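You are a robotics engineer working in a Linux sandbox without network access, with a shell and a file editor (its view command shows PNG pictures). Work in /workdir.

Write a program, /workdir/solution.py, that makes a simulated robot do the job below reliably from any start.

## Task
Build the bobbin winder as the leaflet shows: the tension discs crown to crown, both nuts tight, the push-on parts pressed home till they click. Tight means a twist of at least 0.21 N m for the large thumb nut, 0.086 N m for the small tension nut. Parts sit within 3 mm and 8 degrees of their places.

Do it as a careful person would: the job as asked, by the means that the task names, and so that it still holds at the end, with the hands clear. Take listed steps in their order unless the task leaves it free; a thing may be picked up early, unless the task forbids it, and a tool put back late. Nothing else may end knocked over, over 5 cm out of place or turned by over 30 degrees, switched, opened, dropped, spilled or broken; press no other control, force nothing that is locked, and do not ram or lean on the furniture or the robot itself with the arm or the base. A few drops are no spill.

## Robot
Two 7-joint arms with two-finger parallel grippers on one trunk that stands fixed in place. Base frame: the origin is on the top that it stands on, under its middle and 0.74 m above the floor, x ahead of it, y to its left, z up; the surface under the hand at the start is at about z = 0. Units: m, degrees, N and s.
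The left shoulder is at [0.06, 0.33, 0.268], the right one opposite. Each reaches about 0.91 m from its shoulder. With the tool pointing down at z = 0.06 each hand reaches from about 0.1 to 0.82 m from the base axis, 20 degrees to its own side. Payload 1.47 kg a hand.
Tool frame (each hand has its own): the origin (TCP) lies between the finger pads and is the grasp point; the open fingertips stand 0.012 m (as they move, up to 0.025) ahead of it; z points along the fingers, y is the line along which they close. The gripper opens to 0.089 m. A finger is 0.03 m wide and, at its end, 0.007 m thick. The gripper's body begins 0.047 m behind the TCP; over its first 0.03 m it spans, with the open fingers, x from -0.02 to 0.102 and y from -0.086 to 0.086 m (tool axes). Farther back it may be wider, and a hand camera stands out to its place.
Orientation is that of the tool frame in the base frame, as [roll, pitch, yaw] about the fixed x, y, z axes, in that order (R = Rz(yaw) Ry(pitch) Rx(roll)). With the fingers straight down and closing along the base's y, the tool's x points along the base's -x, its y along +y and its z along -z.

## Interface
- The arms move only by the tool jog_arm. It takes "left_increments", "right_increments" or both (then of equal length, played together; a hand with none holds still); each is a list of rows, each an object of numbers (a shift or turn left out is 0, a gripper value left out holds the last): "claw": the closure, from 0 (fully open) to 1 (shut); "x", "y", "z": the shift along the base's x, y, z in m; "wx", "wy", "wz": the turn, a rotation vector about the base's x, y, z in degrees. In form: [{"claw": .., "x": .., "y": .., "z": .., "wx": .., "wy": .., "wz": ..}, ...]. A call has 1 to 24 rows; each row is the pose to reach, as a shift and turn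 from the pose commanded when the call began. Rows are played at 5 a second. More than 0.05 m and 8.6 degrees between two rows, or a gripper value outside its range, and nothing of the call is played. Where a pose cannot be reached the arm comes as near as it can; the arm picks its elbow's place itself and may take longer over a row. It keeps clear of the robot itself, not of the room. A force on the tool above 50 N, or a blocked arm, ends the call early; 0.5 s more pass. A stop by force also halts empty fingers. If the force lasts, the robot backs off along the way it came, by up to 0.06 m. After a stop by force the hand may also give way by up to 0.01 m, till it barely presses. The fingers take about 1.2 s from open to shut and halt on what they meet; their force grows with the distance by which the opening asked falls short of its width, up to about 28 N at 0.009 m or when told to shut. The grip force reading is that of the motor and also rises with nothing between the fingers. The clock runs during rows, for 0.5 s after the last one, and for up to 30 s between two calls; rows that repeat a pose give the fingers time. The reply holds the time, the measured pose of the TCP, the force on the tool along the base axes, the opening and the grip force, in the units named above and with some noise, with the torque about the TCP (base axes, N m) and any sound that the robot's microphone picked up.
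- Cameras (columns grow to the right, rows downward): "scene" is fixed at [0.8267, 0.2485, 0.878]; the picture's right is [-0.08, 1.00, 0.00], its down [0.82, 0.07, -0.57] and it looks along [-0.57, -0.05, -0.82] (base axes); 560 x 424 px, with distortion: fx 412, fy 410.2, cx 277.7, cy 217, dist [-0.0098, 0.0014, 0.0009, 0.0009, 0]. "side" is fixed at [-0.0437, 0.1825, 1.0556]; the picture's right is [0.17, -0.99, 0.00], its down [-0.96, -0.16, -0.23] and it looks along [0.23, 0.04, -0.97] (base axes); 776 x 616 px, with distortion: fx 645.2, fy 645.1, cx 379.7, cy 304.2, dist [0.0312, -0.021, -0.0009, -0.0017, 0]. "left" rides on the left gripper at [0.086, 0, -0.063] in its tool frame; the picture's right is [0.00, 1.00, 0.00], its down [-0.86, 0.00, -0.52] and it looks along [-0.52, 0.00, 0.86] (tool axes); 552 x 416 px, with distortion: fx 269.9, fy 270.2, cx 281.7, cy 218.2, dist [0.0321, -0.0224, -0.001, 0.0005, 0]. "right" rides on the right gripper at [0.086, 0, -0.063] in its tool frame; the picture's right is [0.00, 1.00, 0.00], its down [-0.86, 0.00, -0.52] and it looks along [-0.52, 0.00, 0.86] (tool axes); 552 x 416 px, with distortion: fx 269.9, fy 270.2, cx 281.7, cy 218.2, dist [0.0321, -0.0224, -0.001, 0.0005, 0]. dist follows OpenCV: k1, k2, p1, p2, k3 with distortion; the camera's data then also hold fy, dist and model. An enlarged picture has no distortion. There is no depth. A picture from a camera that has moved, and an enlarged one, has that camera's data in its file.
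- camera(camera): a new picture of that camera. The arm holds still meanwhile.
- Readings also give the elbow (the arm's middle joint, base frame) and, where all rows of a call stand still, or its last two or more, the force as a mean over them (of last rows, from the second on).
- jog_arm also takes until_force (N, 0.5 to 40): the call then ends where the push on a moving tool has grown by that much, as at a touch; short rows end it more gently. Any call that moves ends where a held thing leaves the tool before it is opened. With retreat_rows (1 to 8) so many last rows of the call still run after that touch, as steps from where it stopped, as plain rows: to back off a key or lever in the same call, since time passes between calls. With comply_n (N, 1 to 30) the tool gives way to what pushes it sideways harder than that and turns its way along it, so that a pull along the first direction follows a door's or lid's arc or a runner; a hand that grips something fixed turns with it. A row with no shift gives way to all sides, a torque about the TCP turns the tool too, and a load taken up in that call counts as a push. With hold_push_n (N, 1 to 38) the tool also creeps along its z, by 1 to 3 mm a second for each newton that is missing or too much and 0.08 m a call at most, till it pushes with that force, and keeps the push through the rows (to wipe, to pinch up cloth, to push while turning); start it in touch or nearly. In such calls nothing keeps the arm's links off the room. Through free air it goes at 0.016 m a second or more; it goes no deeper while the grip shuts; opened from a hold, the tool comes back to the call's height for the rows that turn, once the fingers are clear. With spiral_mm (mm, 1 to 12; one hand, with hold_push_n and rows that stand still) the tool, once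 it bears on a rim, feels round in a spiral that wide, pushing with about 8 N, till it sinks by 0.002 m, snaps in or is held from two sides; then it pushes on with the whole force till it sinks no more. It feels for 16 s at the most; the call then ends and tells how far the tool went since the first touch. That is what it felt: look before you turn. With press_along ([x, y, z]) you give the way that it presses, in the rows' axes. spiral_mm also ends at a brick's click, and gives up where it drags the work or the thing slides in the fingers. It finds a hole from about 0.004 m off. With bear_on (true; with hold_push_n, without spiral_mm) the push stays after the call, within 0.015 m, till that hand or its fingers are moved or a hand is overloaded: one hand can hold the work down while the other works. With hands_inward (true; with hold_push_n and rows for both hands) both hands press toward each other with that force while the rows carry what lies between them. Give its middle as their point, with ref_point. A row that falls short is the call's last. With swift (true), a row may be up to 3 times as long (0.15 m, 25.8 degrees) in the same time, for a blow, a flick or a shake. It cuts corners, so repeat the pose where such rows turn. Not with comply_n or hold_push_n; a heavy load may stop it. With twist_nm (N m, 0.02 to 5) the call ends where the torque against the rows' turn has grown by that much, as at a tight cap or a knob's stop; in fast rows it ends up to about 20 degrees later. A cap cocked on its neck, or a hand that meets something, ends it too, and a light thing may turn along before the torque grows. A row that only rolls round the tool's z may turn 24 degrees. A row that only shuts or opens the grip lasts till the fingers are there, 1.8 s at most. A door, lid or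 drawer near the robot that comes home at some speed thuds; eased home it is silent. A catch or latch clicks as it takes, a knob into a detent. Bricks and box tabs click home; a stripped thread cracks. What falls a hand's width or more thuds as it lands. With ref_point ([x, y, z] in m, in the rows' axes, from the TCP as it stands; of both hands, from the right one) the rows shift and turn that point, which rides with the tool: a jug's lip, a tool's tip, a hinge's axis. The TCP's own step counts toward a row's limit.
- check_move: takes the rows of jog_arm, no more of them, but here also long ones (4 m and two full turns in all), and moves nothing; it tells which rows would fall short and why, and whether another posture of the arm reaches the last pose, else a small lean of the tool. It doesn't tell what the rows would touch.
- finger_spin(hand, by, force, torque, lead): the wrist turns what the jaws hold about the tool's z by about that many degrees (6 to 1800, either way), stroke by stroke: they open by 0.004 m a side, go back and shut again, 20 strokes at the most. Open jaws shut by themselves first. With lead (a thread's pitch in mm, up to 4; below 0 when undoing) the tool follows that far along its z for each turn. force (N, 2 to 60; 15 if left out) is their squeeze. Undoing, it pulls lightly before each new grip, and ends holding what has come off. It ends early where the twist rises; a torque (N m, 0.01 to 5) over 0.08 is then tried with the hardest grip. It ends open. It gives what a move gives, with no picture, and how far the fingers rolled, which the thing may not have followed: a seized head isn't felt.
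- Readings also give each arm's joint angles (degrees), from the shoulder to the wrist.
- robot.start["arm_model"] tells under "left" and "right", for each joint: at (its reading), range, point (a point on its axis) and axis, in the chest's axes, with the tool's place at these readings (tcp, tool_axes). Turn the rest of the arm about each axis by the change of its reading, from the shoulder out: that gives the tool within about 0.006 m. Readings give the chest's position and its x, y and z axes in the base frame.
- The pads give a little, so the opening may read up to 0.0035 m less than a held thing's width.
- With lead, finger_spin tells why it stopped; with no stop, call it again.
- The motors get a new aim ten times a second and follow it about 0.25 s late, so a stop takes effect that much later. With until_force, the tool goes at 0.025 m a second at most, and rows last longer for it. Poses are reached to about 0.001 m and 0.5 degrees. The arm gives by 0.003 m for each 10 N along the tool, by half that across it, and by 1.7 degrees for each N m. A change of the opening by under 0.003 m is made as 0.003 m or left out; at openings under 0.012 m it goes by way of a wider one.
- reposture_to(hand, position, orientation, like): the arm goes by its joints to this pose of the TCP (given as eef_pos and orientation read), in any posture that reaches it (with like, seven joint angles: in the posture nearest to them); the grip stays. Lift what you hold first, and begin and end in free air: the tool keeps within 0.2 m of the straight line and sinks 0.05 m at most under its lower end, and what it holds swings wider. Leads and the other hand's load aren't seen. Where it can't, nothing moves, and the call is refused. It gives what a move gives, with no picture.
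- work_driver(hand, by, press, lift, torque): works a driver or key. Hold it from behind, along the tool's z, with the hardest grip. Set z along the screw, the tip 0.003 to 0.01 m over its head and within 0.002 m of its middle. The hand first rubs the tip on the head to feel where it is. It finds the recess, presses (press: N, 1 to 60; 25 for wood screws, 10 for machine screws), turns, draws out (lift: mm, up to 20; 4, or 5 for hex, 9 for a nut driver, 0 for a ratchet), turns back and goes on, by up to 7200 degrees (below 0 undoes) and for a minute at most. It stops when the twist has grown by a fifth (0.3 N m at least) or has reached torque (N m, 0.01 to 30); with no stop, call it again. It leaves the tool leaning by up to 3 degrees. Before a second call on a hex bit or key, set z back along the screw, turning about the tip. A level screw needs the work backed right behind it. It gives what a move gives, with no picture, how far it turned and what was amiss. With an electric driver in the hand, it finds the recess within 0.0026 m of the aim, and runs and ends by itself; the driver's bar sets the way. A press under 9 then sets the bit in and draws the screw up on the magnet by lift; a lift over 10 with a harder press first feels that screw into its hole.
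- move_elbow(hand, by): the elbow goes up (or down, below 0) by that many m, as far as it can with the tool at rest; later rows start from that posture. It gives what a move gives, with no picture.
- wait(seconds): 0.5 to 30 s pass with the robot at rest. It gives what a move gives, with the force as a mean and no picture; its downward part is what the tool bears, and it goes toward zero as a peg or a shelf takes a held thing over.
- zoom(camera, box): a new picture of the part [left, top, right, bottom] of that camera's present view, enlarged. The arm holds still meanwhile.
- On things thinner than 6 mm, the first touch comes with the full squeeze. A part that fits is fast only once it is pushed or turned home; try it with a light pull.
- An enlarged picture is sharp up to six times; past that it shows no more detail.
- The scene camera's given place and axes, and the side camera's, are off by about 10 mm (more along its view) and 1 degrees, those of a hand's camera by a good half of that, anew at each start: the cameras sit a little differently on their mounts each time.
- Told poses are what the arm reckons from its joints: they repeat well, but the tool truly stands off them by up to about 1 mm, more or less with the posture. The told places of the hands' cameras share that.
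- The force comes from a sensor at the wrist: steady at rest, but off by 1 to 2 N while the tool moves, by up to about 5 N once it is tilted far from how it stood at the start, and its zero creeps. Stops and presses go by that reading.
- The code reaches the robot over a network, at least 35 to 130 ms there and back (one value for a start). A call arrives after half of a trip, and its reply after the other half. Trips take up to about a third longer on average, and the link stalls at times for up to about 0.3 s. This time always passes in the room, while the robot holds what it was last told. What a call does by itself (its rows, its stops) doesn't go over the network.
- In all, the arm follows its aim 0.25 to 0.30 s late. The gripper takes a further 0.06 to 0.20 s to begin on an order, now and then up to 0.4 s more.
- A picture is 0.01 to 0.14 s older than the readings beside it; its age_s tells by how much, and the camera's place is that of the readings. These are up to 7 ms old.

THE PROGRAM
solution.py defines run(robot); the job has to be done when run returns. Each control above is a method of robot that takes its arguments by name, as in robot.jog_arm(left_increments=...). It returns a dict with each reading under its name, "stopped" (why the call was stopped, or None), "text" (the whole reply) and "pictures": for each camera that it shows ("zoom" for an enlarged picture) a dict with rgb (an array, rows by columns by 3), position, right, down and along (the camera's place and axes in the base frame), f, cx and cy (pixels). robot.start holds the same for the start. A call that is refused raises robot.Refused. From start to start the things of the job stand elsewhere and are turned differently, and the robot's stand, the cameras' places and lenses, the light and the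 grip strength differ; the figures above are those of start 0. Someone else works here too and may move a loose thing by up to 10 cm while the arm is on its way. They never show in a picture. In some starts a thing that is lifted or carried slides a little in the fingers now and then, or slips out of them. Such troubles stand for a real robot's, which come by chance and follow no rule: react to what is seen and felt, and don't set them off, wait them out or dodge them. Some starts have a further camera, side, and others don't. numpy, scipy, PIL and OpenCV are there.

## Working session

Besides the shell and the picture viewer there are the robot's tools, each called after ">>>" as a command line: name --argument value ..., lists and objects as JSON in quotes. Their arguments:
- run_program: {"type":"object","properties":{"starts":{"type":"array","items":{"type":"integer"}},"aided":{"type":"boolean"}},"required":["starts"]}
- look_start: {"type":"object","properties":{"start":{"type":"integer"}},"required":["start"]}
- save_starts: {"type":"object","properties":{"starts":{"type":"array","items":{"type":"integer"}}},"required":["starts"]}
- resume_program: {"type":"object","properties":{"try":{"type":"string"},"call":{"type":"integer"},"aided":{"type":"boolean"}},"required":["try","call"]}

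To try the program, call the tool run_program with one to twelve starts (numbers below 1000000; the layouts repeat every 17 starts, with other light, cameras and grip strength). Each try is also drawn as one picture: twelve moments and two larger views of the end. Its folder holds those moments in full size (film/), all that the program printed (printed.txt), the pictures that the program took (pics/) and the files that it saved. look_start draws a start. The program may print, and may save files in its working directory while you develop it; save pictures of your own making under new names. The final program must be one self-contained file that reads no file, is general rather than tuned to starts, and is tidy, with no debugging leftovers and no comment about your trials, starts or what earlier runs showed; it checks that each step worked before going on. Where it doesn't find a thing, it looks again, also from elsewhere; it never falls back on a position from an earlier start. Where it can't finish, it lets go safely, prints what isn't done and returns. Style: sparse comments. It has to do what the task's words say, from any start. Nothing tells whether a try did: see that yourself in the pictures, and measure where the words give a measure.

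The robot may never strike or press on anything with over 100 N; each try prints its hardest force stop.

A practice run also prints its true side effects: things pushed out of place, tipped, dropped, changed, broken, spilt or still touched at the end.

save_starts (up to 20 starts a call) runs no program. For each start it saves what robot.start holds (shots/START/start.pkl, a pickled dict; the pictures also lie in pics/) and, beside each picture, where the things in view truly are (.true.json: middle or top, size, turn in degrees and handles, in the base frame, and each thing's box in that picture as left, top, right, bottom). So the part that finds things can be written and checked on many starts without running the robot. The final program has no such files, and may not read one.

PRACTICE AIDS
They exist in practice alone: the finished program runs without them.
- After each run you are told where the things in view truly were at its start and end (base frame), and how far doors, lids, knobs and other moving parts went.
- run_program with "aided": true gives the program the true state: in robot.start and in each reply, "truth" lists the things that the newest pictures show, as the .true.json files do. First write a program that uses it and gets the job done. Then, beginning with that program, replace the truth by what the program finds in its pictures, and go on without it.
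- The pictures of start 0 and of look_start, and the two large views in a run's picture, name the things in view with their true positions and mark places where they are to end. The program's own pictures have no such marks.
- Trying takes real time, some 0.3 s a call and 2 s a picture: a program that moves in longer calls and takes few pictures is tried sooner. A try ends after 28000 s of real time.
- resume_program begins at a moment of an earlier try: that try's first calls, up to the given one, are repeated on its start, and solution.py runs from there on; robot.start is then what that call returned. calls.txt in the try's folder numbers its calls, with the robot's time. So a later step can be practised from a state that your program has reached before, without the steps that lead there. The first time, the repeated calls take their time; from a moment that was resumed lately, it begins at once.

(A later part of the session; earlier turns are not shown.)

```bash
cd /workdir; cat src/45_parts.py
```

```text
Guess = namedtuple('Guess', 'score share pose')
LYING = ('knob', 'guide post', 'spring')
SURE = 30


def best(guesses):
    return max(guesses.values(), key=lambda guess: guess.score)


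def where(guesses):
    name = max(guesses, key=lambda name: guesses[name].score)
    return middle_of(name, guesses[name].pose)


def middle_of(name, pose):
    return apply(pose, PARTS[name].solid.middle)


def size_of(name):
    return max(2 * PARTS[name].solid.radius, PARTS[name].solid.height)


def swung(name, pose, x):
    """A part's pose, moved by x[:3] and turned about its middle by x[3:]."""
    middle = PARTS[name].solid.middle
    return shifted(pose @ frame(middle), x) @ frame(-middle)


def standing(solid, tilt, spot):
    """Poses of a body tilted like this, with its middle over a spot and its lowest point on the bench."""
    pose = frame(turn=tilt * Y) @ frame(-solid.middle)
    pose = raised(pose, -apply(pose, solid.outline @ [X, Z])[:, 2].min())
    return [frame(spot, yaw * Z) @ pose for yaw in YAWS[::3][:None if tilt > 1 else 1]]


def crowned(view, pose):
    """From -1, for a disc's flat face with its even shade, to 1 for the highlights of a crown."""
    angles = np.radians(np.arange(0, 360, 10))
    rings = np.multiply.outer([6, 8.5, 11], np.c_[np.cos(angles), np.sin(angles), 0 * angles]) + 3 * Z
    light = np.log(view.sample(view.project(apply(pose, rings))) + 10)
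    unrest = np.median(norm(light - np.roll(light, 3, 1))) * np.median(norm(light[0] - light[2]))
    return np.clip(np.log(unrest / 0.085 + 1e-6), -1, 1)


def find_on_crank(view, wheel, solid, lifts=(0,)):
    """How clearly a body shows at the crank's place on the wheel, and the wheel's pose that puts the crank there."""
    def turned(x):
        return wheel @ frame(turn=x[0] * Z) @ frame(x[1] * X)

    def body(x):
        return solid, crank_of(turned(x)) @ frame(x[2] * Z)

    others = [(WHEEL, wheel)]
    rough = sorted(((angle, 0, lift) for angle in np.arange(-180, 180, 1.5) for lift in lifts),
                   key=lambda x: -np.prod(view.support(*body(x), others, 0.9)))
    fine = [fit(lambda x: [(view, *body(x))], x, [2, 0.7, 0.3 * len(lifts)], [1.5, 1, 0.6], others) for x in rough[:6]]
    x = max(fine, key=lambda x: view.support(*body(x), others, 0.35)[0])
    #L log('   crank', solid is KNOB, x, view.support(*body(x), others, 0.35))
    share, length = view.support(*body(x), others, 0.35)
    return (share - 0.35) * length, turned(x)


class Store(Bench):
    """Keeps track of the loose parts."""

    def __init__(self, robot):
        super().__init__(robot)
        self.sightings, self.loose, self.built = [], {}, {}

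    def pose_of(self, name):
        return self.plate @ self.built[name] if name in self.built else self.loose.get(name, (None,))[-1]

    def sure_of(self, name):
        return name in self.loose and self.loose[name].score > SURE

    def known(self):
        return [name for name in PARTS if name in self.built or self.sure_of(name)]

    def unbuilt(self):
        return [name for name in PARTS if name not in self.built and all(hand.held != name for hand in self.hands)]

    def support_under(self, point):
        """What a thing at this place rests on, and how high that is."""
        if 'wheel' in self.known() and 17 < norm((point - place_of(self.pose_of('wheel')))[:2]) < WHEEL.radius:
            return 'wheel', self.pose_of('wheel')[2, 3] + CRANK_FOOT
        for name, slab, pose in (('plate', PLATE, self.plate), ('board', BOARD, self.board)):
            if pose is not None and (abs(apply(inverse(pose), point)) < slab.half)[:2].all():
                return name, TOP
        return 'bench', 0

    def spots(self, view):
        """Places on the bench at which the picture shows something."""
        spots = []
        for pixel in round_spots(view, 7 * view.scale_at(view.on_level(view.size / 2, 0))):
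            levels = [self.support_under(view.on_level(pixel, z + 8))[1] for z in (27, 11, 0)]
            spots.append(view.on_level(pixel, 8 + next(level for level, z in zip(levels, (25, 8, 0)) if level >= z)))
        spots = np.reshape(spots, (-1, 3))
        return spots[self.in_view(view, spots) & self.on_bench(spots)]

    def stances(self, name, spot, any_stance):
        """Poses in which a part may rest near this spot, and how far it may be off them."""
        solid, (support, level) = PARTS[name].solid, self.support_under(spot)
        on_board, poses = support == 'board', []
        for pose in solid.stances:
            if pose[2, 2] > 0.99 or (pose[2, 2] < -0.99 and any_stance and 'disc' not in name and name not in REVERSIBLE):
                poses.append(pose)
            elif abs(pose[2, 2]) < 0.99 and (any_stance or name in LYING):
                poses += [frame(turn=yaw * Z) @ pose for yaw in range(0, 360, 12 if solid.height > 30 else 20)]
        if on_board and name == 'spool pin':
            poses.append(frame(-12 * Z))
        loose = on_board or any_stance
        if loose and solid.height < solid.radius:
            poses += [pose for tilt in ((8, 16, 26) if name == 'wheel' else [22]) for pose in standing(solid, tilt, -Z)]
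        return [raised(pose, level + 4 * on_board) for pose in poses], [3, 3, 0.4 + 2.6 * loose] + [1 + 5 * loose] * 2 + [10]

    def appraise(self, view, name, pose, sigma):
        """Fits a part to the picture and tells how well it explains what is seen."""
        solid = PARTS[name].solid
        pose = view.slide(solid, pose, 4)[1]
        x = fit(lambda x: [(view, solid, swung(name, pose, x))], np.zeros(6), sigma, [2, 1.2, 0.7, 0.4])
        pose = swung(name, pose, x)
        share, length = view.support(solid, pose)
        if length < 40:
            return Guess(0, 0, pose)
        tint = tint_match(name, view.colours_in(solid, pose), norm(view.eye - place_of(pose)))
        score = (length * (share - 0.3) - ((x / sigma)[2:5] ** 2).sum()) * (0.2 + 0.8 * tint)
        if name in ('lower disc', 'upper disc', 'washer'):
            score *= min(1, 1 + 0.5 * crowned(view, pose) * (1 if name == 'lower disc' else -1))
        return Guess(score, share * tint, pose)

    def recognise(self, view, spot, names, any_stance=False):
        """What the thing at this spot may be, as a guess for each name."""
        pixel, tries = view.project(spot), []
        patch = cv2.getRectSubPix(view.smooth, (int(36 * view.scale_at(spot)),) * 2, tuple(pixel))[::3, ::3]
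        for name in names:
            solid = PARTS[name].solid
            if tint_match(name, patch, norm(view.eye - spot)) > 0.04:
                poses, sigma = self.stances(name, spot, any_stance)
                middles = [middle_of(name, pose) for pose in poses]
                slid = [view.slide(solid, moved(pose, view.on_level(pixel, middle[2]) - middle), min(26, 6 + size_of(name) / 2))
                        for pose, middle in zip(poses, middles)]
                tries += [(score, name, pose, sigma) for score, pose in sorted(slid, key=lambda s: -s[0])[:2 + any_stance]]
        tries.sort(key=lambda entry: -entry[0])
        guesses = {}
        for score, name, pose, sigma in tries[:8 + 4 * any_stance]:
            if score > max(8, 0.4 * tries[0][0]):
                guess = self.appraise(view, name, pose, sigma)
                if guess.share > 0.4 and guess.score > guesses.get(name, (12,))[0]:
                    guesses[name] = guess._replace(pose=self.put_down(view, name, guess.pose))
        #L log('   seen', spot.round(), [(n, round(g.score), round(g.share, 2), round(tilt_of(g.pose)), middle_of(n, g.pose).round(1).tolist()) for n, g in sorted(guesses.items(), key=lambda e: -e[1].score)[:3]])
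        return guesses

    def put_down(self, view, name, pose):
        """A part's pose, put down on its support if the picture allows that."""
        solid, middle = PARTS[name].solid, middle_of(name, pose)
        stance = min(solid.stances, key=lambda stance: abs(tilt_of(stance) - tilt_of(pose)))
        stance = frame(turn=heading(axis_of(pose)) * Z) @ (np.eye(4) if pose[2, 2] > 0.9 else stance)
        (support, level), rest = self.support_under(middle), middle_of(name, stance)
        levels = [level]
        if support == 'board' and abs(pose[2, 2]) > 0.9:
            levels = [TOP + PARTS[name].seat] if name == 'spool pin' else [level, PEG_SHOULDER]

        def fitted(height):
            start = moved(stance, view.on_level(view.project(middle), height + rest[2]) - rest)
            found = swung(name, start, fit(lambda x: [(view, solid, swung(name, start, x))], np.zeros(6),
                                           [1, 1, 0.02, 0.02, 0.02, 4], [1.2, 0.7, 0.4, 0.3]))
            no_peg = height == PEG_SHOULDER and distances(self.things['pegs'], np.r_[found[:2, 3], TOP + 5, 0]) > -3
            return view.support(solid, found, slack=0.15)[0] - 0.2 * no_peg, found

        resting = max(map(fitted, levels), key=lambda entry: entry[0])[1]
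        askew = angle_between(axis_of(stance), axis_of(pose)) * (3 if name == 'wheel' else 1)
        off = max(askew / 7, abs(middle_of(name, resting) - middle)[2] / (3.5 * len(levels)))
        return resting if off < max(1, norm(view.eye - middle) / 130) else pose

    def forget(self, point, radius):
        self.sightings = [guesses for guesses in self.sightings if norm(where(guesses) - point) > radius]
        self.sort_out()

    def note(self, guesses):
        """Adds a sighting, unless a better one of the same thing is at hand."""
        if guesses and all(best(old).score < best(guesses).score for old in self.sightings
                           if norm(where(old) - where(guesses)) < 14):
            self.forget(where(guesses), 14)
            self.sightings.append(guesses)
            self.sort_out()

    def sort_out(self):
        """Gives each name to one of the things seen, so that the scores add up to the most."""
        names = self.unbuilt()
        scores = np.array([[guesses.get(name, (0,))[0] for name in names] for guesses in self.sightings])
        scores = scores.reshape(len(self.sightings), len(names))
        self.loose = {names[k]: self.sightings[i][names[k]] for i, k in zip(*linear_sum_assignment(scores, True))
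                      if scores[i, k] > 0}
        for name in PARTS:
            pose = self.pose_of(name)
            self.things[name] = [] if pose is None else [block for body in bodies_of(name, pose) for block in blocks_of(*body)]

    def taken(self, points):
        """How near these points come to something that is known."""
        blocks = [block for name in (*self.known(), 'axle', 'pin', 'post') for block in self.things[name]]
        marks = apply(self.plate, [*SCREWS, (*SITES['guide hole'], 0), (*SITES['spool hole'], 0),
                                   *(PLATE.half * [[1, 1, 0], [1, -1, 0], [-1, 1, 0], [-1, -1, 0]])])
        return min(distances(blocks, np.c_[points, np.zeros(len(points))]).min(), norm(marks[:, None] - points).min() - 4)

    def scan(self, point, any_stance, wanted=None, yaw_costs=0):
        """Looks at the bench round a point and closer at all that is new there; returns the picture.

        A wanted part is also looked for right next to the things that are known."""
        hand, view = self.look(self.ready_hands(), point, 340, 300, yaw_costs=yaw_costs)
        if view is None:
            return None
        if self.board is None or view.shows(place_of(self.board), -60):
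            self.find_board(view)
        for guesses in list(self.sightings):
            name = max(guesses, key=lambda name: guesses[name].score)
            if (self.in_view(view, where(guesses)[None])[0]
                    and view.support(PARTS[name].solid, guesses[name].pose, slack=2)[0] < 0.3):
                self.forget(where(guesses), 1)
        closer = None
        for spot in self.spots(view) if 'wheel' in self.unbuilt() else ():
            if not self.sure_of('wheel'):
                self.note(self.recognise(view, spot, ['wheel'], any_stance))
        for spot in self.spots(view):
            pixel = view.project(spot)
            new = self.taken(np.linspace(view.on_level(pixel, 0), view.on_level(pixel, 90), 40)) > 3
            if new or (wanted and not self.sure_of(wanted) and norm(spot - point) < 120):
                if closer is None or norm(closer.project(spot) - closer.size / 2) > 60 + 50 * (not new):
                    closer = self.zoom(hand, spot, 80)
                guesses = self.recognise(closer, spot, self.unbuilt() if new else [wanted], any_stance)
                if new or (guesses and self.taken(where(guesses)[None]) > 1):
                    self.note(guesses)
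        return view

    def search(self, names, around, any_stance=False):
        """Looks over the bench, outward from a point, till these parts are found."""
        grid = np.mgrid[-480:481:20, -340:301:20, 8:9].reshape(3, -1).T
        unseen = apply(self.room, grid)
        unseen = unseen[self.on_bench(unseen)]
        for _ in range(16):
            if all(self.sure_of(name) for name in names) or not len(unseen):
                break
            worth = np.exp(-(norm(unseen - around) / 150) ** 1.5)
            apart = norm(unseen[:, None] - unseen)
            point = unseen[(np.exp(-(apart / 120) ** 2) @ worth).argmax()]
            view = self.scan(point, any_stance)
            seen = norm(unseen - point) < (70 if view is None else 30)
            unseen = unseen[~(seen if view is None else seen | self.in_view(view, unseen))]

    def find(self, name):
        """Looks for a part where it was last seen, from several sides, and then all over the bench."""
        around, crowding = self.last_seen.get(name, place_of(self.board if self.board is not None else self.plate)), 0
        around = np.r_[around[:2], 8]
        for count in range(4):
            if count == 2:
                self.search([name], around, True)
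            if self.sure_of(name):
                return
            view = self.scan(around, True, name if count else None, crowding)
            if view is not None:
                crowding = crowding + 5 * np.cos(np.radians(YAWS - heading(view.eye - around)) / 2) ** 4
        if name not in self.loose:
            raise Impasse(f'the {name} was not found')

    def survey(self):
        hand = retried(self.find_plate)
        retried(self.find_leaflet, hand)
        for each in (hand, self.other(hand)):
            retried(self.calibrate, each)
        if not self.ready_hands():
            raise Impasse('neither hand camera could be lined up with the base plate')
        self.set_plate(self.ready_hands()[0].plate)
        retried(self.scan, apply(self.plate, (PLATE.half[0] + 100, 0, 0)), False)
        retried(self.search, PARTS, place_of(self.plate))
        self.things['unseen'] = [box(frame(), (-900, -900, 0), (900, 900, 56))]

    def inspect(self, hand, name):
        """Measures a loose part from close by."""
        spot = middle_of(name, self.loose[name].pose)
        view = self.zoom(hand, spot, 22 + 1.1 * size_of(name))
        guesses = self.recognise(view, spot, self.unbuilt(), name in self.last_seen or tilt_of(self.loose[name].pose) > 30)
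        self.forget(spot, 14)
        self.note(guesses)
        if name not in guesses or self.loose.get(name) is not guesses[name] or guesses[name].score < 0.7 * SURE:
            self.last_seen[name] = spot
            raise Trouble(f'the {name} is not where it was')
        if name == 'wheel':
            pose = guesses[name].pose
            pose = frame(place_of(pose), turn_between(np.eye(4), find_on_crank(view, pose, CRANK_PIN)[1]))
            guesses[name] = guesses[name]._replace(pose=pose)
            self.sort_out()
```

```bash
cd /workdir; cat src/50_pick.py
```

```text
# ---------------------------------------------------------------- taking and putting down

CARRY_HEIGHT = 68
LEANS = tuple(sign * lean for lean in (0, 12, 20, 26, 35, 45, 55, 63, 70) for sign in (1, -1))

# A held part is to come down by rise to any of the poses, and may be let go above it by any of the lifts.
Goal = namedtuple('Goal', 'poses rise lifts leans')


def squared(pose):
    """The same axis and foot, with x in the upright plane through the axis."""
    return frame(place_of(pose), heading(axis_of(pose)) * Z) @ frame(turn=tilt_of(pose) * Y)


def reversed_pose(name, pose):
    return pose @ frame(PARTS[name].solid.height * Z, 180 * X)


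def spun(pose):
    return np.array([pose @ frame(turn=spin * Z) for spin in YAWS])


class Picker(Store):
    """Takes loose parts so that they can be brought to a goal, by way of the bench if need be."""

    def grasps(self, name, pose, hold, leans):
        """Tool poses that take a part across its axis with the fingertips clear of its support, and their costs."""
        contact, skin = apply(pose, hold.height * Z), apply(pose, skin_of(PARTS[name].solid)[:, :3])
        headroom = contact[2] - self.support_under(middle_of(name, pose))[1] - 0.7
        tools, costs = [], []
        for yaw in YAWS:
            square = squared(pose) @ downward(yaw)
            plumb = 5 * round(np.degrees(np.arctan2(-square[2, 0], -square[2, 2])) / 5)
            for tilt in {0, *(plumb + lean for lean in leans)}:
                tool = square @ frame(turn=tilt * Y)
                lean, roll, down = -tool[2, :3]
                room = headroom - abs(roll) * (hold.width / 2 + 7)
                least = np.clip(FINGER_HALF_WIDTH - min(room, hold.depth + 12 * abs(lean)) / (2 * abs(lean) + 1e-6), 0, 10)
                asides = {np.sign(lean) * least, *((-9, 9) if leans or tilt else ())}
                for aside in asides if down > 0.3 > abs(roll) else ():
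                    depth = min(hold.depth, (room - FINGER_HALF_WIDTH * abs(lean) + aside * lean) / down)
                    at = moved(tool, contact - apply(tool, (aside, 0, tip_reach(hold.width) - depth)))
                    x, y, z = apply(inverse(at), skin).T
                    wider = (abs(y) > hold.width / 2 + 0.5) & (abs(x) < FINGER_HALF_WIDTH + 1) & (z < tip_reach(hold.width) + 0.5)
                    if depth > min(2.5, headroom - 0.3) and not wider.any():
                        tools.append(at)
                        costs.append(abs(tilt) / 25 + 2 * lean ** 2 + 12 * abs(roll) + 4 / max(depth, 1) + abs(aside) / 8)
        return np.reshape(tools, (-1, 4, 4)), np.array(costs)

    def grasp_room(self, name, pose, hold, tools):
        """The room round the fingers while they close on a part."""
        near = (name, self.support_under(middle_of(name, pose))[0])
        return np.minimum(*(self.hand_room(tools, hold.width + more, near=near, held=('unseen',)) for more in (0, 11)))

    def place_options(self, hand, name, grip, width, goal):
        """Ways to bring a part, gripped like this, to a goal; each is tagged with the part's pose and the lift."""
        tools, held = goal.poses @ inverse(grip), (name, 'unseen')
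        lifts = np.full(len(tools), np.inf)
        for lift in goal.lifts:
            index = np.flatnonzero(lifts == np.inf)
            room = np.minimum(*(self.hand_room(raised(tools[index], lift), width + more, held=held) for more in (1.5, 7)))
            lifts[index[room > 0.7]] = lift
        index = np.flatnonzero(lifts < np.inf)
        poses, tools, lifts = goal.poses[index], tools[index], lifts[index]
        return [option._replace(tag=(poses[option.tag], lifts[option.tag])) for option in self.options(
            hand, raised(tools, lifts), width + 7, goal.rise - lifts, 0.3 * lifts, held=held)]

    def picks(self, name, pose, leans):
        """Ways to take a part; each is tagged with the part's pose and the hold."""
        part, picks = PARTS[name], []
        near = (name, self.support_under(middle_of(name, pose))[0])
        rise = max(CARRY_HEIGHT, part.solid.height * abs(pose[2, 2]) + 25 - part.holds[0].height + part.holds[0].depth)
        for way_up in [pose, reversed_pose(name, pose)] if name in REVERSIBLE else [pose]:
            for hold in part.holds[:None if leans else 1]:
                tools, costs = self.grasps(name, way_up, hold, leans)
                costs = costs + 12 * np.exp(-self.grasp_room(name, pose, hold, tools).clip(-5) / 0.8)
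                picks += [pick._replace(tag=(way_up, hold), cost=pick.cost + 0.5 * (hand is not self.busy))
                          for hand in self.ready_hands()
                          for pick in self.options(hand, tools, hold.width + 11, rise, costs, near, ('unseen',))
                          if pick.cost < 40]
        return sorted(picks, key=lambda pick: pick.cost)

    def plan(self, name, pose, goal):
        """The picks from which a part can be brought to a goal, with their whole cost."""
        plans, onward, cheapest = [], {}, np.inf
        for leans in ((), goal.leans)[:1 + bool(goal.leans)]:
            for pick in self.picks(name, pose, leans):
                if pick.cost > cheapest + 1:
                    break
                grip = inverse(pick.pose) @ pick.tag[0]
                key = (pick.hand.side, *np.round(np.r_[place_of(grip) / 2, 12 * grip[:3, 0 if name == 'wheel' else 2]]))
                if key not in onward:
                    onward[key] = self.place_options(pick.hand, name, grip, pick.tag[1].width, goal)[:1]
                for place in onward[key]:
                    plans.append(pick._replace(cost=pick.cost + place.cost))
                    cheapest = min(cheapest, plans[-1].cost)
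            if cheapest < 13:
                break
        return plans

    def pick(self, name, goal):
        """Takes a loose part; returns the hand, or None if no grasp leads to the goal."""
        for count in range(4):
            option = self.reach(self.plan(name, self.loose[name].pose, goal))
            if option is None:
                return None
            hand, (planned, hold) = option.hand, option.tag
            self.inspect(hand, name)
            pose = self.loose[name].pose
            pose = reversed_pose(name, pose) if name in REVERSIBLE and axis_of(pose) @ axis_of(planned) < 0 else pose
            before, after = (apply(each, hold.height * Z) for each in (planned, pose))
            turn = turn_between(planned, pose) if name == 'wheel' else np.degrees(np.cross(axis_of(planned), axis_of(pose)))
            #L log('PICK', name, hand.side, 'cost %.1f' % option.cost, 'lean %.0f' % (180 - tilt_of(option.pose)), 'off', after - before, turn, 'grip', place_of(inverse(option.pose) @ planned))
            target = frame(after, turn) @ frame(-before) @ option.pose
            change = max(norm(after - before) / 3, abs(after - before)[2], norm(turn) / 4)
            if (axis_of(pose) @ axis_of(planned) > 0 and change < 1 + count / 3
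                    and self.grasp_room(name, pose, hold, target[None])[0] > 1 - count / 2):
                self.grasp(hand, name, pose, hold, target)
                return hand
        raise Trouble(f'the {name} could not be measured')

    def grasp(self, hand, name, pose, hold, target):
        tips = apply(target, finger_spheres(hold.width)[-4:, :3])[:, 2].min() - 0.5
        top = apply(pose, skin_of(PARTS[name].solid)[:, :3])[:, 2].max()
        advance = (tip_reach(hold.width) - tip_reach(hand.width)) * -target[2, 2]
        close_to_support = tips < self.support_under(middle_of(name, pose))[1] + 1.5
        self.jog(hand, raised(target, max(top + 8 - tips, 10)))
        if (self.jog(hand, raised(target, 3), step=4, until_force=4)
                or self.jog(hand, raised(target, -(advance + 2) * close_to_support), step=1, until_force=3)):
            self.jog(hand, raised(hand.aim, advance + 0.4))
        elif close_to_support:
            self.jog(hand, target)
        if hand.pose[2, 3] < target[2, 3] + 2.5:
            self.jog(hand, hand.aim, 0, dwell=2)
        self.forget(middle_of(name, pose), 5)
        self.last_seen[name] = middle_of(name, pose)
        if not hold.width - 4 < hand.width < hold.width + 2:
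            raise Trouble(f'the fingers missed the {name}')
        grip = inverse(hand.pose) @ pose
        contact = apply(grip, hold.height * Z)
        square = np.degrees(np.cross(axis_of(grip), unit(axis_of(grip) * [1, 0, 1])))
        hand.held, hand.held_width, hand.came_from = name, hand.width, pose
        self.set_grip(hand, frame(contact * [1, 0, 1], square) @ frame(-contact) @ grip)
        self.sort_out()
        self.measure_grip(hand, resting=True)
        self.jog(hand, raised(hand.aim, 6), step=3)
        self.withdraw(hand)

    def set_grip(self, hand, grip):
        hand.grip, hand.load = grip, carried(grip[None], skin_of(PARTS[hand.held].solid))[0]

    def measure_grip(self, hand, resting=False):
        """Sees how the part sits between the fingers; tells whether it has slid.

        One picture hardly tells a shift along the fingers from one across them. But while the part still rests its
        height is known, and later it is far likelier to slide down than aside."""
        name = hand.held
        view = self.zoom(hand, middle_of(name, hand.pose @ hand.grip), 22 + size_of(name))
        down = unit(-view.tool[2, :3] * [1, 0, 1])
        axes = np.array([np.cross(Y, down), Y, down])

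        def grip_at(x):
            return swung(name, hand.grip, np.r_[x[:3] @ axes, x[3:]])

        def bodies(x):
            return [(view, *body) for body in bodies_of(name, view.tool @ grip_at(x))]

        def share(x, slack=0.25):
            found, length = view.support(*bodies(x)[0][1:], slack=slack)
            return found * min(1, length / (whole + 1e-6))

        def fitted(asides, drops, tilts, sigma):
            starts = np.array([(aside, 0, drop, 0, tilt, 0) for aside in asides for drop in drops for tilt in tilts], float)
            rough = max(starts, key=lambda x: share(x, 0.6) - 0.015 * norm(x * [1, 0, 1, 0, 0.3, 0]))
            return fit(bodies, rough, sigma, [2, 1.2, 0.7, 0.4, 0.3])

        whole = view.support(*bodies(np.zeros(6))[0][1:])[1]
        if resting:
            x = fitted([0], [0], [0], [1.5, 0.5, 0.15, 0.4, 0.5, 2])
        else:
            x = fitted([0], range(-4, 9), [0], [0.12, 0.3, 2, 0.3, 0.4, 2])
            free = fitted(np.arange(-7.5, 8, 1.5), (-4, -2, 0, 2, 4), range(-20, 21, 5), [2, 0.5, 2, 0.7, 4, 2])
            #L log('   likely', x, '%.2f' % share(x), 'free', free, '%.2f' % share(free))
            x = free if share(free) > share(x) + 0.3 else x
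        self.set_grip(hand, grip_at(x))
        #L log('GRIP', name, 'rest' if resting else '', x, '%.2f' % share(0 * x)); truth_grip(hand)
        return (abs(x[[0, 2, 4]]) > [1.5, 1.5, 3]).any()

    def let_go(self, hand, width):
        hand.empty()
        self.set_jaws(hand, width + 8)
        self.withdraw(hand)

    def free_spots(self):
        """A few places on the bench with room round them, within easy reach of the hands; the best first."""
        grid = apply(self.room, np.mgrid[-400:401:20, -280:141:20, 0:1].reshape(3, -1).T)
        room = distances(self.blocks(('bench', 'unseen')), np.c_[grid + 6 * Z, np.zeros(len(grid))])
        stretch = np.mean([((norm(grid - hand.foot) - 420) / 160) ** 2 for hand in self.ready_hands()], 0)
        sides = np.cross(self.busy.foot, np.vstack([place_of(self.plate), grid]))[:, 2] > 0
        past_mast = sides[1:] != sides[0]
        costs, spots = 12 * np.exp(-room / 35) + stretch + 4 * past_mast + norm(grid - place_of(self.plate)) / 300, []
        for _ in range(3):
            spots.append(grid[costs.argmin()])
            costs = costs + 20 * (norm(grid - spots[-1]) < 130)
        return spots

    def rests(self, name):
        """Poses in which a part may be let go on a free spot, grouped by tilt and spot, the more upright first."""
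        solid, spots = PARTS[name].solid, self.free_spots()
        tilts = [tilt for tilt in map(tilt_of, solid.stances) if tilt < 135]
        if tilts[0] < 1:
            tipping = np.degrees(np.arctan2(solid.outline[solid.outline[:, 1] < 0.1, 0].max(), solid.middle[2]))
            tilts += [share * tipping for share in (0.4, 0.8) if tipping > 40]
        return [standing(solid, tilt, spot) for tilt in sorted(tilts) for spot in spots]

    def bench_goal(self, poses, lifts=(0, 2, 4)):
        return Goal(np.concatenate([spun(pose) for pose in poses]), CARRY_HEIGHT, lifts, LEANS)

    def set_down(self, hand, wished=()):
        """Puts the held part on the bench: as wished, or so that it rests, or back, or else just as it is held."""
        name = hand.held
        as_held = standing(PARTS[name].solid, tilt_of(hand.pose @ hand.grip), self.free_spots()[0])
        goals = [self.bench_goal(poses) for poses in (*wished, *self.rests(name), [hand.came_from])]
        for goal in goals + [self.bench_goal(as_held, range(0, 30, 3))]:
            option = self.reach(self.place_options(hand, name, hand.grip, hand.held_width, goal))
            if option is not None:
                self.jog(hand, raised(option.pose, 14))
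                self.jog(hand, raised(option.pose, -1.5 * (option.tag[1] == 0)), step=1.5, until_force=3)
                self.last_seen[name] = middle_of(name, hand.pose @ hand.grip)
                return self.let_go(hand, hand.width + 4)
        raise Impasse(f'the {name} can be neither put on nor put down')

    def rearrange(self, name, goal):
        """Moves a part to a free spot, more upright than it is or at least so that it can go to its goal."""
        tilt = tilt_of(self.loose[name].pose)
        tilt = min(tilt, 180 - tilt) if name in REVERSIBLE else tilt
        for poses in self.rests(name) if self.picks(name, self.loose[name].pose, LEANS) else ():
            if tilt_of(poses[0]) > tilt - 20:
                plans = [self.plan(name, pose, goal) if tilt_of(pose) < tilt + 35 else [] for pose in poses]
                costs = [min((pick.cost for pick in plan), default=np.inf) for plan in plans]
                poses = [pose for pose, cost in zip(poses, costs) if cost < min(*costs, 20) + 2.5]
            hand = self.pick(name, self.bench_goal(poses)) if poses else None
            if hand is not None:
                #L log('REARRANGE', name, tilt, '->', tilt_of(poses[0]), place_of(poses[0]))
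                return self.set_down(hand, [poses])
        self.nudge(name)

    def nudge(self, name):
        """Drags a part toward freer ground, with the shut fingertips on its top."""
        skin = apply(self.loose[name].pose, skin_of(PARTS[name].solid)[:, :3])
        crest = skin[skin[:, 2] > skin[:, 2].max() - 1].mean(0)
        blocks = self.blocks(('bench', 'unseen', name, self.support_under(crest)[0]))
        manner, poses, ways, costs = dict(near=(name,), held=('unseen',)), [], [], []
        for yaw in YAWS:
            way = 40 * downward(yaw)[:3, 0]
            room = [distances(blocks, np.c_[skin + share * way, 0 * skin[:, 0]]).min() for share in (0.2, 0.5, 1)]
            for turn, back in ((0, 0.2), (180, 0.2), (90, 0), (270, 0)):
                pose = moved(downward(yaw + turn), crest - back * way + tip_reach(0) * Z)
                if self.hand_room(np.linspace(pose, moved(pose, way), 5), 0, **manner).min() > 0.5:
                    poses, ways = poses + [pose], ways + [way]
                    costs.append(3 * np.exp(-np.array(room) / 8).sum() - 5 * back + self.random.uniform(0, 1))
        option = self.reach([option for hand in self.ready_hands()
                             for option in self.options(hand, poses, 0, CARRY_HEIGHT, costs, **manner)])
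        if option is None:
            raise Trouble(f'the {name} is out of reach')
        hand, way = option.hand, ways[option.tag]
        #L log('NUDGE', name, crest, way, 'cost %.1f' % option.cost)
        self.forget(middle_of(name, self.loose[name].pose), 5)
        self.last_seen[name] = crest + 0.7 * way
        self.jog(hand, raised(option.pose, 8))
        self.jog(hand, raised(option.pose, -3), step=1.5, until_force=2)
        self.jog(hand, moved(hand.aim, way), step=3, hold_push_n=4)
        self.jog(hand, raised(hand.aim, 8), step=4)
        self.withdraw(hand)

    def fetch(self, name, goal):
        """Gets a part into a hand so that it can go to its goal, and returns the hand."""
        for count in range(5):
            if not self.sure_of(name):
                self.find(name)
            hand = self.pick(name, goal)
            if hand is not None:
                return hand
            if count == 0:
                hand, _ = self.look(self.ready_hands(), middle_of(name, self.loose[name].pose), 170, 200, skip=(name,))
                if hand is not None:
                    self.inspect(hand, name)
            else:
                self.rearrange(name, goal)
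        raise Trouble(f'the {name} is out of reach')
```

```bash
cd /workdir; cat src/60_job.py
```

```text
# ---------------------------------------------------------------- building

def common_shift(view, bodies, hiding):
    """How far from their reckoned places the picture shows these bodies, all together."""
    x = fit(lambda x: [(view, solid, moved(pose, x)) for solid, pose in bodies], np.zeros(3), [1, 1, 0.4],
            [2, 1.2, 0.7, 0.5], hiding)
    #L log('   common shift', x)
    return x


class Job(Picker):
    """Puts the parts on, one after the other."""

    def __init__(self, robot):
        super().__init__(robot)
        self.fast, self.misses, self.turns = set(), 0, 0

    def host_of(self, name):
        """The body that a part goes onto, with its pose on the plate."""
        host = PARTS[name].host
        if host == 'crank pin':
            return CRANK_PIN, crank_of(self.built['wheel'])
        return (FIXTURES[host], on_plate(np.eye(4), host)) if host in FIXTURES else (PARTS[host].solid, self.built[host])

    def home(self, name):
        """A part's place on the plate."""
        return self.host_of(name)[1] @ frame(PARTS[name].seat * Z)

    def assembly(self, hand):
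        parts = [body for name, pose in self.built.items() for body in bodies_of(name, hand.plate @ pose)]
        return plate_bodies(hand.plate) + parts

    def detour(self, name):
        """How far aside a part has to come down: an arm's foot may overhang the place of the wheel's rim."""
        axle = place_of(on_plate(self.plate, 'axle'))
        away = min(((axle - hand.foot - place_of(BULGE.pose)) * [1, 1, 0] for hand in self.hands), key=norm)
        overlap = BULGE.rounding + WHEEL.radius - norm(away)
        return unit(away) * min(overlap + 1, 3.7) * (name == 'wheel' and overlap > 0)

    def goal_of(self, name):
        part, home = PARTS[name], moved(self.plate @ self.home(name), self.detour(name))
        rise = max(part.way + 28 + 35 * self.detour(name).any(), CARRY_HEIGHT - home[2, 3])
        lifts = (0,) if name in NUTS else np.arange(0, min(part.way - 4, 37), 2)
        return Goal(home[None] if name == 'wheel' else spun(home), rise, lifts, () if name in NUTS else LEANS)

    def measure_home(self, hand, name):
        """Sees where the part in the hand has to go: by its host, or else by all that stands round it."""
        part, home, (solid, host) = PARTS[name], hand.plate @ self.home(name), self.host_of(name)
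        host, tip = hand.plate @ host, apply(home, (part.way - 6 * (solid is not HOLE)) * Z)
        view = self.zoom(hand, tip, 34)
        held = bodies_of(name, view.tool @ hand.grip)
        others = [body for body in self.assembly(hand) if not np.allclose(body[1], host)] + held
        may_lean = part.host == 'spool pin'
        solid, reach = (PIN_TIP, 6) if may_lean else (solid, 3)

        def host_at(x):
            if may_lean:
                return shifted(host, np.r_[0, 0, 0, np.degrees([-x[1], x[0], 0]) / solid.height])
            return moved(host, (*x, 0))

        def merit(x, slack=0.25):
            return view.support(solid, host_at(x), others, slack)[0] - 0.09 * norm(x) / reach

        starts = sorted(np.mgrid[-reach:reach + 1.0, -reach:reach + 1.0].reshape(2, -1).T, key=lambda x: -merit(x, 0.7))
        x = max((fit(lambda x: [(view, solid, host_at(x))], start, [1.5, 1.5], [1.2, 0.7, 0.4, 0.3], others)
                 for start in (*starts[:5], np.zeros(2))), key=merit)
        share, length = view.support(solid, host_at(x), others)
        #L log('HOME', name, x, '%.2f %.0f' % (share, length))
        if share > 0.45 and length > 12:
            if may_lean:
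                self.built[part.host] = inverse(hand.plate) @ host_at(x)
            return host_at(x) @ inverse(host) @ home
        return moved(home, common_shift(self.zoom(hand, tip, 140), self.assembly(hand), held))

    def tool_for(self, hand, pose):
        """The tool's pose that brings the held part to a pose with the least turn."""
        now = hand.aim @ hand.grip
        if hand.held != 'wheel':
            pose = frame(place_of(pose), np.degrees(np.cross(axis_of(now), axis_of(pose)))) @ moved(now, -place_of(now))
        return pose @ inverse(hand.grip)

    def carry(self, hand, name):
        """Brings the held part over its host; returns how far above its seat the fingers have to let it go."""
        for _ in range(3):
            option = self.reach(self.place_options(hand, name, hand.grip, hand.held_width, self.goal_of(name)))
            if option is None:
                break
            if not self.measure_grip(hand):
                return option.tag[1]
        self.set_down(hand)
        raise Trouble(f'the {name} cannot be put on as it was held')

    def put_on(self, hand, name):
        lift, way, snaps = self.carry(hand, name), PARTS[name].way, self.snaps
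        aside = apply(frame(turn=137 * self.misses * Z), 1.1 * bool(self.misses) * X)
        home = moved(self.measure_home(hand, name), aside)
        target, detour = self.tool_for(hand, home), self.detour(name)

        def limit(height):
            if name in (*NUTS, 'knob'):
                return 7
            if height > way - 1.2:
                return 9
            return 38 if name in PUSH_ON else 5 if height < 1.5 else 36 if name in SNUG else 12

        floor = way - 4 if name in NUTS else lift if lift else -14 if name == 'spool pin' else -2.5
        if detour.any():
            self.jog(hand, moved(target, detour + 44 * Z), step=15)
            self.ease(hand, moved(target, detour), moved(home, detour), 8, lambda height: 5, 0, 32)
        else:
            self.jog(hand, moved(target, (way + 6) * axis_of(home)))
        height = self.ease(hand, target, home, floor, limit, 3, way - 3)
        #L log('EASED', name, 'h %.2f' % height, 'way', way, 'lift', lift, 'snaps', self.snaps - snaps)
        if height > way - (0.7 if name in NUTS else 3):
            self.misses += 1
            raise Trouble(f'the {name} would not go on')
        self.built[name] = self.home(name)
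        if self.snaps > snaps:
            self.fast.add(name)
        if name in NUTS:
            self.screw_down(hand, name)
        self.let_go(hand, hand.width)
        self.sort_out()

    def screw_down(self, hand, name):
        """Spins a nut down its thread, then turns it on with the hardest grip while feeling the twist."""
        pitch, least = NUTS[name]
        hand.empty()
        for _ in range(5):
            reply = self.call('finger_spin', hand=hand.side, by=1800, force=15, torque=1.3 * least, lead=pitch)
            hand.aim = hand.pose
            if reply['stopped'] or hand.pose[2, 3] < self.tool_height(hand, name, 0) - 3:
                break
        if 'no room' in (reply['stopped'] or ''):
            self.spin_in_short_strokes(hand, name)
        elif not self.can_jog(hand, hand.aim @ frame(turn=45 * Z)):
            self.jog(hand, self.roll_limit(hand, -1))
        self.call('wait', seconds=1)
        rest, twists = hand.torque[2], [0]
        self.jog(hand, hand.aim, 0, dwell=2)
        while len(twists) < 20 and max(twists) < 1.45 * least:
            self.jog(hand, hand.aim @ frame(turn=2.2 * Z), dwell=2)
            twists.append(hand.torque[2] - rest)
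        #L log('TWISTS', name, np.array(twists), 'over seat %.1f' % (hand.pose[2, 3] - self.tool_height(hand, name, 0)))
        if max(twists) > 1.2 * least:
            self.fast.add(name)

    def roll_limit(self, hand, sense):
        """How far one way, up to 45 degrees, the hand can roll about its own axis."""
        turns = (turn for turn in range(48, 3, -3) if self.can_jog(hand, hand.aim @ frame(turn=sense * turn * Z)))
        return hand.aim @ frame(turn=sense * (next(turns, 3) - 3) * Z)

    def spin_in_short_strokes(self, hand, name):
        """Turns a nut down where the wrist has little room to roll."""
        (pitch, least), width = NUTS[name], PARTS[name].holds[0].width + 6
        self.set_jaws(hand, width)
        self.jog(hand, raised(hand.aim, self.tool_height(hand, name, 1) - hand.aim[2, 3]), step=4, until_force=4)
        start, end = self.roll_limit(hand, -1), self.roll_limit(hand, 1)
        stroke = norm(turn_between(start, end))
        self.jog(hand, start)
        for _ in range(int(360 * PARTS[name].way / pitch / stroke) if stroke > 12 else 0):
            self.set_jaws(hand, 0)
            tight = self.jog(hand, end, twist_nm=least)
            self.set_jaws(hand, width)
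            self.jog(hand, start)
            if tight:
                break

    def tool_height(self, hand, name, gap):
        """The height of a hand that holds a part from above, this far over its seat."""
        hold = PARTS[name].holds[0]
        return (hand.plate @ self.home(name))[2, 3] + gap + hold.height - hold.depth + tip_reach(hold.width)

    def stand_over(self, name, tips, width, rise, yaws=YAWS):
        """Brings a hand over a part on its host; returns it and its pose with the fingertips that far above the seat."""
        options = []
        for hand in self.ready_hands():
            at = apply(hand.plate @ self.home(name), tips * Z) + tip_reach(width) * Z
            options += self.options(hand, [moved(downward(yaw), at) for yaw in yaws], width, rise, hand is not self.busy,
                                    near=(name, PARTS[name].host), held=('unseen',))
        option = self.reach(options)
        if option is None:
            raise Trouble(f'no hand gets over the {name}')
        return option.hand, option.pose

    def press(self, name, gap):
        """Presses a part home from above with the fingertips."""
        solid, snaps = PARTS[name].solid, self.snaps
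        bore = solid.outline[:, 0].min()
        hand, target = self.stand_over(name, solid.height, bore + min(bore + 2, solid.radius - 2) if bore else 0, gap + 45)
        self.jog(hand, raised(target, gap + 7))
        tips = frame(apply(target, tip_reach(hand.width) * Z))
        height = self.ease(hand, target, tips, -6, lambda height: 40 if name in PUSH_ON else 36 if height > 1.5 else 8, 0, gap + 2)
        #L log('PRESSED', name, 'h %.2f' % height, 'snaps', self.snaps - snaps)
        if self.snaps > snaps:
            self.fast.add(name)
        self.withdraw(hand)
        self.set_jaws(hand, 2 * solid.radius + 10)

    def screw_again(self, name, gap):
        hold = PARTS[name].holds[0]
        hand, target = self.stand_over(name, gap + hold.height - hold.depth, hold.width + 8, 45)
        if self.jog(hand, target, step=4, until_force=4):
            raise Trouble(f'the fingers do not get round the {name}')
        self.screw_down(hand, name)
        self.let_go(hand, hand.width)

    def seen_on_host(self, hand, view, name):
        """The pose on its host that suits a picture of the part best, as a change from its place, and how well."""
        part, home = PARTS[name], hand.plate @ self.home(name)
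        others = [(solid, pose) for solid, pose in self.assembly(hand) if solid is not part.solid]
        shift = common_shift(view, others, [(part.solid, home)])
        home, others = moved(home, shift), [(solid, moved(pose, shift)) for solid, pose in others]

        def share(x, slack=0.6):
            return view.support(part.solid, shifted(home, np.array(x, float)), others, slack)[0]

        def fitted(starts):
            x = fit(lambda x: [(view, part.solid, shifted(home, x))], max(starts, key=share), [0.4, 0.4, 1, 3, 3, 1],
                    [1.2, 0.7, 0.4], others)
            return x, share(x, 0.25)

        tilts = np.arange(-6, 6.1, 1.2) if name == 'spool pin' else [0]
        x, score = fitted([(0, 0, z, a, b, 0) for z in (0, 1) for a in tilts for b in tilts])
        if score < 0.6:
            tilts = (-12, 0, 12) if part.solid.height < part.solid.radius else [0]
            higher = fitted([(*z * axis_of(home), a, b, 0) for z in np.arange(1, part.way + 2)
                             for a in tilts for b in tilts])
            x, score = higher if higher[1] > score + 0.12 else (x, score)
        #L log('CHECK', name, x, '%.2f' % score)
        return x, score

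    def check_seat(self, name):
        """Sees how far a part stands above its seat, from other sides if need be."""
        part, hand, crowding = PARTS[name], self.busy, 0
        span, way = 22 + 1.1 * size_of(name), part.way
        middle = middle_of(name, self.plate @ self.home(name))
        near = norm((place_of(hand.pose) - middle)[:2]) < 40 and hand.pose[2, 3] < middle[2] + 150
        for count in range(0 if near else 1, 4):
            if count == 0:
                view = self.zoom(hand, middle, span)
            else:
                hand, view = self.look(self.ready_hands(), middle + way / 2 * Z, 150 + way, span + way,
                                       yaw_costs=crowding, skip=(name, part.host))
                if view is None:
                    break
            crowding = crowding + 5 * np.cos(np.radians(YAWS - heading(view.eye - middle)) / 2) ** 4
            x, score = self.seen_on_host(hand, view, name)
            if score > 0.5:
                if name == 'spool pin':
                    self.built[name] = inverse(hand.plate) @ shifted(hand.plate @ self.home(name), x * [0, 0, 0, 1, 1, 0])
                return x[2]
        del self.built[name]
        self.fast.discard(name)
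        self.last_seen[name] = middle
        self.sort_out()
        raise Trouble(f'the {name} is not in its place')

    def secure(self, name):
        """Tells whether a part is home and fast, and works at it if it is not."""
        gap = self.check_seat(name)
        proud = gap > 2.4 and name != 'felt'  # the spool takes the felt down with it
        if proud or name in (*PUSH_ON, *NUTS) and name not in self.fast:
            (self.screw_again if name in NUTS else self.press)(name, gap)
        elif name == 'knob' and abs(heading(self.built['wheel'][:, 0])) > 2.5 + self.turns / 2:
            self.turn_wheel()
        else:
            return True
        return False

    def find_crank(self):
        """Sees how the wheel stands, by its crank pin or by the knob on that."""
        centre = apply(self.plate @ self.built['wheel'], 20 * Z)
        toward = heading(self.plate[:3, :3] @ self.built['wheel'][:3, 0])
        hand, view = self.look(self.ready_hands(), centre, 200, 140, skip=('axle', *self.built),
                               yaw_costs=self.random.uniform(0, 1.5, len(YAWS)) - np.cos(np.radians(YAWS - toward)))
        if view is None:
            raise Trouble('the wheel cannot be seen')
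        wheel = hand.plate @ self.built['wheel']
        others = [body for body in self.assembly(hand) if body[0] not in (WHEEL, CRANK_PIN, KNOB)]
        wheel = shifted(wheel, fit(lambda x: [(view, WHEEL, shifted(wheel, x))], np.zeros(6), [1, 1, 0.5, 2, 2, 0.1],
                                   [2.5, 1.5, 0.7, 0.4], others))
        bare, capped = find_on_crank(view, wheel, CRANK_PIN), find_on_crank(view, wheel, KNOB, (0, 3, 6, 9, 12))
        score, wheel = max(bare, capped, key=lambda found: found[0])
        #L log('WHEEL', place_of(inverse(hand.plate) @ wheel), 'tilt %.1f bare %.2f capped %.2f angle %.1f' % (tilt_of(wheel), bare[0], capped[0], heading((inverse(hand.plate) @ wheel)[:, 0])))
        if score > 10:
            self.built['wheel'] = moved(inverse(hand.plate), -common_shift(view, others, [(WHEEL, wheel)]) @ hand.plate[:3, :3]) @ wheel
            if capped[0] > bare[0]:
                self.built['knob'] = self.home('knob')
                self.forget(middle_of('knob', self.pose_of('knob')), 14)
        self.sort_out()

    def turn_wheel(self):
        """Leads the knob between the open jaws toward the spindle, where the leaflet shows it."""
        self.turns += 1
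        angle, slack = heading(self.built['wheel'][:, 0]), 3
        yaws = heading(self.plate[:, 0]) + angle + np.array([0, 180])
        hand, target = self.stand_over('knob', 25, 2 * (KNOB.radius + slack), 35, yaws)
        axle = place_of(hand.plate @ self.built['wheel'])
        turn = -np.clip(angle, -40, 40) - np.sign(angle) * np.degrees((slack + 2.3) / CRANK_RADIUS)
        if not self.jog(hand, target, step=4, until_force=4):
            self.jog(hand, frame(axle, turn * Z) @ frame(-axle) @ target, step=3, dwell=1, until_force=25)
        self.let_go(hand, hand.width)

    def take_off(self, name):
        """Lifts a part off its host again and puts it on the bench."""
        hold = PARTS[name].holds[0]
        if name in self.built:
            hand, target = self.stand_over(name, hold.height - hold.depth, hold.width + 11, PARTS[name].way + 28)
            try:
                self.grasp(hand, name, hand.plate @ self.built.pop(name), hold, target)
            except Trouble:
                self.back_off(name)
                self.built[name] = self.home(name)
                self.check_seat(name)
                raise
        if self.busy.held:
            self.set_down(self.busy)

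    def back_off(self, name):
        """Clears the hand after a mishap; a part that was lost over its host may have fallen onto it."""
        hand = self.busy
        if hand.held:
            return self.withdraw(hand)
        self.let_go(hand, max(hand.width, PARTS[name].holds[-1].width + 3))

    def build(self, name):
        """Keeps at a part till it is seen to be home."""
        self.misses, self.things['met'], trouble = 0, [], f'the {name} does not come home'
        for _ in range(16):
            try:
                if name == 'knob' and not self.busy.held:
                    self.find_crank()
                if name in self.built:
                    if self.secure(name):
                        return
                    continue
                if not self.busy.held:
                    self.fetch(name, self.goal_of(name))
                try:
                    self.put_on(self.busy, name)
                except Trouble:
                    if not self.busy.held and norm((self.last_seen[name] - place_of(self.plate @ self.home(name)))[:2]) < 25:
                        self.built[name] = self.home(name)
                    raise
            except Trouble as mishap:
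                trouble = str(mishap)
                #L print('MISHAP', TR['t'], trouble)
                self.back_off(name)
        raise Impasse(trouble)

    def leave(self):
        """Puts down whatever is still held and takes the hands up."""
        for hand in self.hands:
            if hand.held:
                self.withdraw(hand)
                self.set_down(hand)
        if self.built:
            self.look([self.busy], apply(self.plate, 30 * Z), 340, 260, skip=PARTS)


def run(robot):
    job, todo = Job(robot), list(PARTS)
    #L TR['job'] = job
    try:
        job.survey()
        #L log('LOOSE', {n: round(g.score) for n, g in job.loose.items()})
        while todo:
            #L TR['tag'] = todo[0]; log('=====', todo[0], TR['t'], time.process_time())
            if job.detour(todo[0]).any():
                print("On its bush the wheel cannot pass the arm's foot, so the bush comes off and goes in after it.")
                todo.insert(1, 'bush')
                retried(job.take_off, 'bush')
            job.build(todo[0])
            del todo[0]
        print('The bobbin winder is built.')
    except Exception as reason:
        #L log('PRINT TRACE', __import__('traceback').format_exc())
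        print(f'Stopped: {reason}. Not done:', ', '.join(todo))
    try:
        job.leave()
    except (Trouble, Impasse) as reason:
        print(f'The hands could not be cleared: {reason}.')
```

```bash
cd /workdir; ls runs | tail -12; for s in 21 38 55; do echo == $s; grep -n -B6 "is not where it was" runs/031_start$s/log.txt | cut -c1-260 | head -50; done
```

```text
029_start21
029_start23
029_start28
029_start31
029_start32
029_start38
030_start21
031_start21
031_start28
031_start38
031_start55
032_start28
== 21
1500-  [1403.5] reposture_to hand:right like:[85, -44, 0, 169, 0, 55, -142] -> [ 80.3 -95.5 135.1] w88.9 F [-0.7  0.5  0.3] dq 1.0  | 
1501-  [1404.4] reposture_to hand:right like:[85, -40, 0, 172, 0, 48, -142] -> [ 80.5 -95.4 110.2] w88.9 F [-0.3  0.5  0.3] dq 1.0  | 
1502-  [1406.3] jog_arm right_increments:2r:claw=0.58 -> [ 81.  -95.4 109.9] w37.1 F [-0.7  0.   0.2]   | 
1503-  [1407.4] wait seconds:0.5 -> [ 81.  -95.4 109.9] w37.1 F [-0.8  0.1  0.3]   | 
1504-  view 141 right at [ 81. -95.  21.] 50.6
1505-   seen [ 81. -95.  21.] [('lower disc', 59, np.float64(0.79), 0, [80.2, -94.9, 21.5]), ('upper disc', 29, np.float64(0.74), 0, [82.9, -92.7, 14.5])]
1506:PRINT MISHAP 1407.4 the lower disc is not where it was
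--
1510-  [1412.6] reposture_to hand:right like:[69, -15, 0, 156, 23, 47, -128] -> [115.6 -36.2  95.5] w45.4 F [-1.1  0.1 -0.2] dq 0.0  | 
1511-  [1414.2] jog_arm right_increments:2r:claw=0.00 -> [115.6 -36.4  95.5] w88.9 F [-1.   0.2 -0.4]   | 
1512-  [1415.3] wait seconds:0.5 -> [115.6 -36.4  95.5] w88.9 F [-1.   0.3 -0.3]   | 
1513-  view 142 right at [ 74. -36.  13.] 200
1514-  view 143 right at [ 74. -36.  13.] 50.6
1515-   seen [ 74. -36.  13.] [('spool pin', 37, np.float64(0.68), 97, [48.2, -19.4, 21.1])]
1516:PRINT MISHAP 1415.3 the lower disc is not where it was
== 38
1190-  [1172.8] reposture_to hand:right like:[0, -56, 0, 142, 0, 94, -90] -> [ 259.9 -330.7  329.8] w88.8 F [ 0.  -0.2  0.3] dq 1.0  | 
1191-  [1179.9] reposture_to hand:left like:[-86, -23, -40, 165, 8, 74, -154] -> [ 60.2 461.3  97. ] w27.6 F [-1.8  0.3  0.8] dq 2.0  | 
1192-  [1181.2] jog_arm left_increments:2r:claw=0.64 -> [ 60.1 461.3  97. ] w31.6 F [-1.9  0.2  0.9]   | 
1193-  [1182.2] wait seconds:0.5 -> [ 60.1 461.3  97. ] w31.6 F [-1.8  0.2  0.7]   | 
1194-  view 115 left at [ 73. 454.  10.] 59.400000000000006
1195-   seen [ 73. 454.  10.] [('knob', 16, np.float64(0.41), 86, [73.6, 455.2, 10.1])]
1196:PRINT MISHAP 1182.2 the knob is not where it was
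--
1809-  [1984.1] reposture_to hand:left like:[73, -22, 0, 165, 28, 41, -113] -> [92.  52.  89.3] w21.6 F [-0.1 -0.2 -0.4] dq 2.0  | 
1810-  [1986.1] jog_arm left_increments:2r:claw=0.00 -> [91.9 51.8 89.3] w88.8 F [-0.1 -0.3 -0.4]   | 
1811-  [1987.2] wait seconds:0.5 -> [91.9 51.9 89.3] w88.8 F [-0.1 -0.4 -0.3]   | 
1812-  view 200 left at [52. 41.  8.] 200
1813-  view 201 left at [52. 41.  8.] 116.60000000000001
1814-   seen [52. 41.  8.] [('spool pin', 40, np.float64(0.49), 95, [36.8, 16.2, 7.7])]
1815:PRINT MISHAP 1987.2 the spool pin is not where it was
1816-  [1988.4] jog_arm left_increments:2r:claw=0.00 -> [91.9 51.8 89.3] w88.8 F [-0.2 -0.4 -0.5]   | 
1817-  [1997.5] reposture_to hand:left like:[64, -8, 0, 142, 17, 46, -98] -> [199.  -34.9 137.5] w88.8 F [-0.2 -0.1 -0.3] dq 2.0  | 
1818-  [1999.5] jog_arm left_increments:2r:claw=0.80 -> [198.8 -34.8 138.1] w17.6 F [-0.2  0.  -0.3]   | 
1819-  [2000.6] wait seconds:0.5 -> [198.8 -34.8 138. ] w17.6 F [ 0.  -0.1 -0.4]   | 
1820-  view 202 left at [190. -40.  35.] 116.60000000000001
1821-   seen [190. -40.  35.] [('spool pin', 87, np.float64(0.64), 0, [189.5, -40.1, 35.1])]
1822:PRINT MISHAP 2000.6 the spool pin is not where it was
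--
1825-  [2007.4] reposture_to hand:left like:[111, -42, 0, 174, -13, 64, -32] -> [ 39.  162.   98.6] w25.6 F [ 0.  -0.5  0.8] dq 0.0  | 
1826-  [2009.4] jog_arm left_increments:2r:claw=0.00 -> [ 39.1 161.9  98.6] w88.8 F [-0.1 -0.5  0.7]   | 
1827-  [2010.5] wait seconds:0.5 -> [ 39.1 161.9  98.6] w88.8 F [-0.1 -0.5  0.7]   | 
1828-  view 203 left at [ 52. 170.   8.] 200
1829-  view 204 left at [ 52. 170.   8.] 116.60000000000001
1830-   seen [ 52. 170.   8.] [('spool pin', 50, np.float64(0.49), 95, [51.9, 156.7, 7.7])]
1831:PRINT MISHAP 2010.5 the spool pin is not where it was
== 55
```

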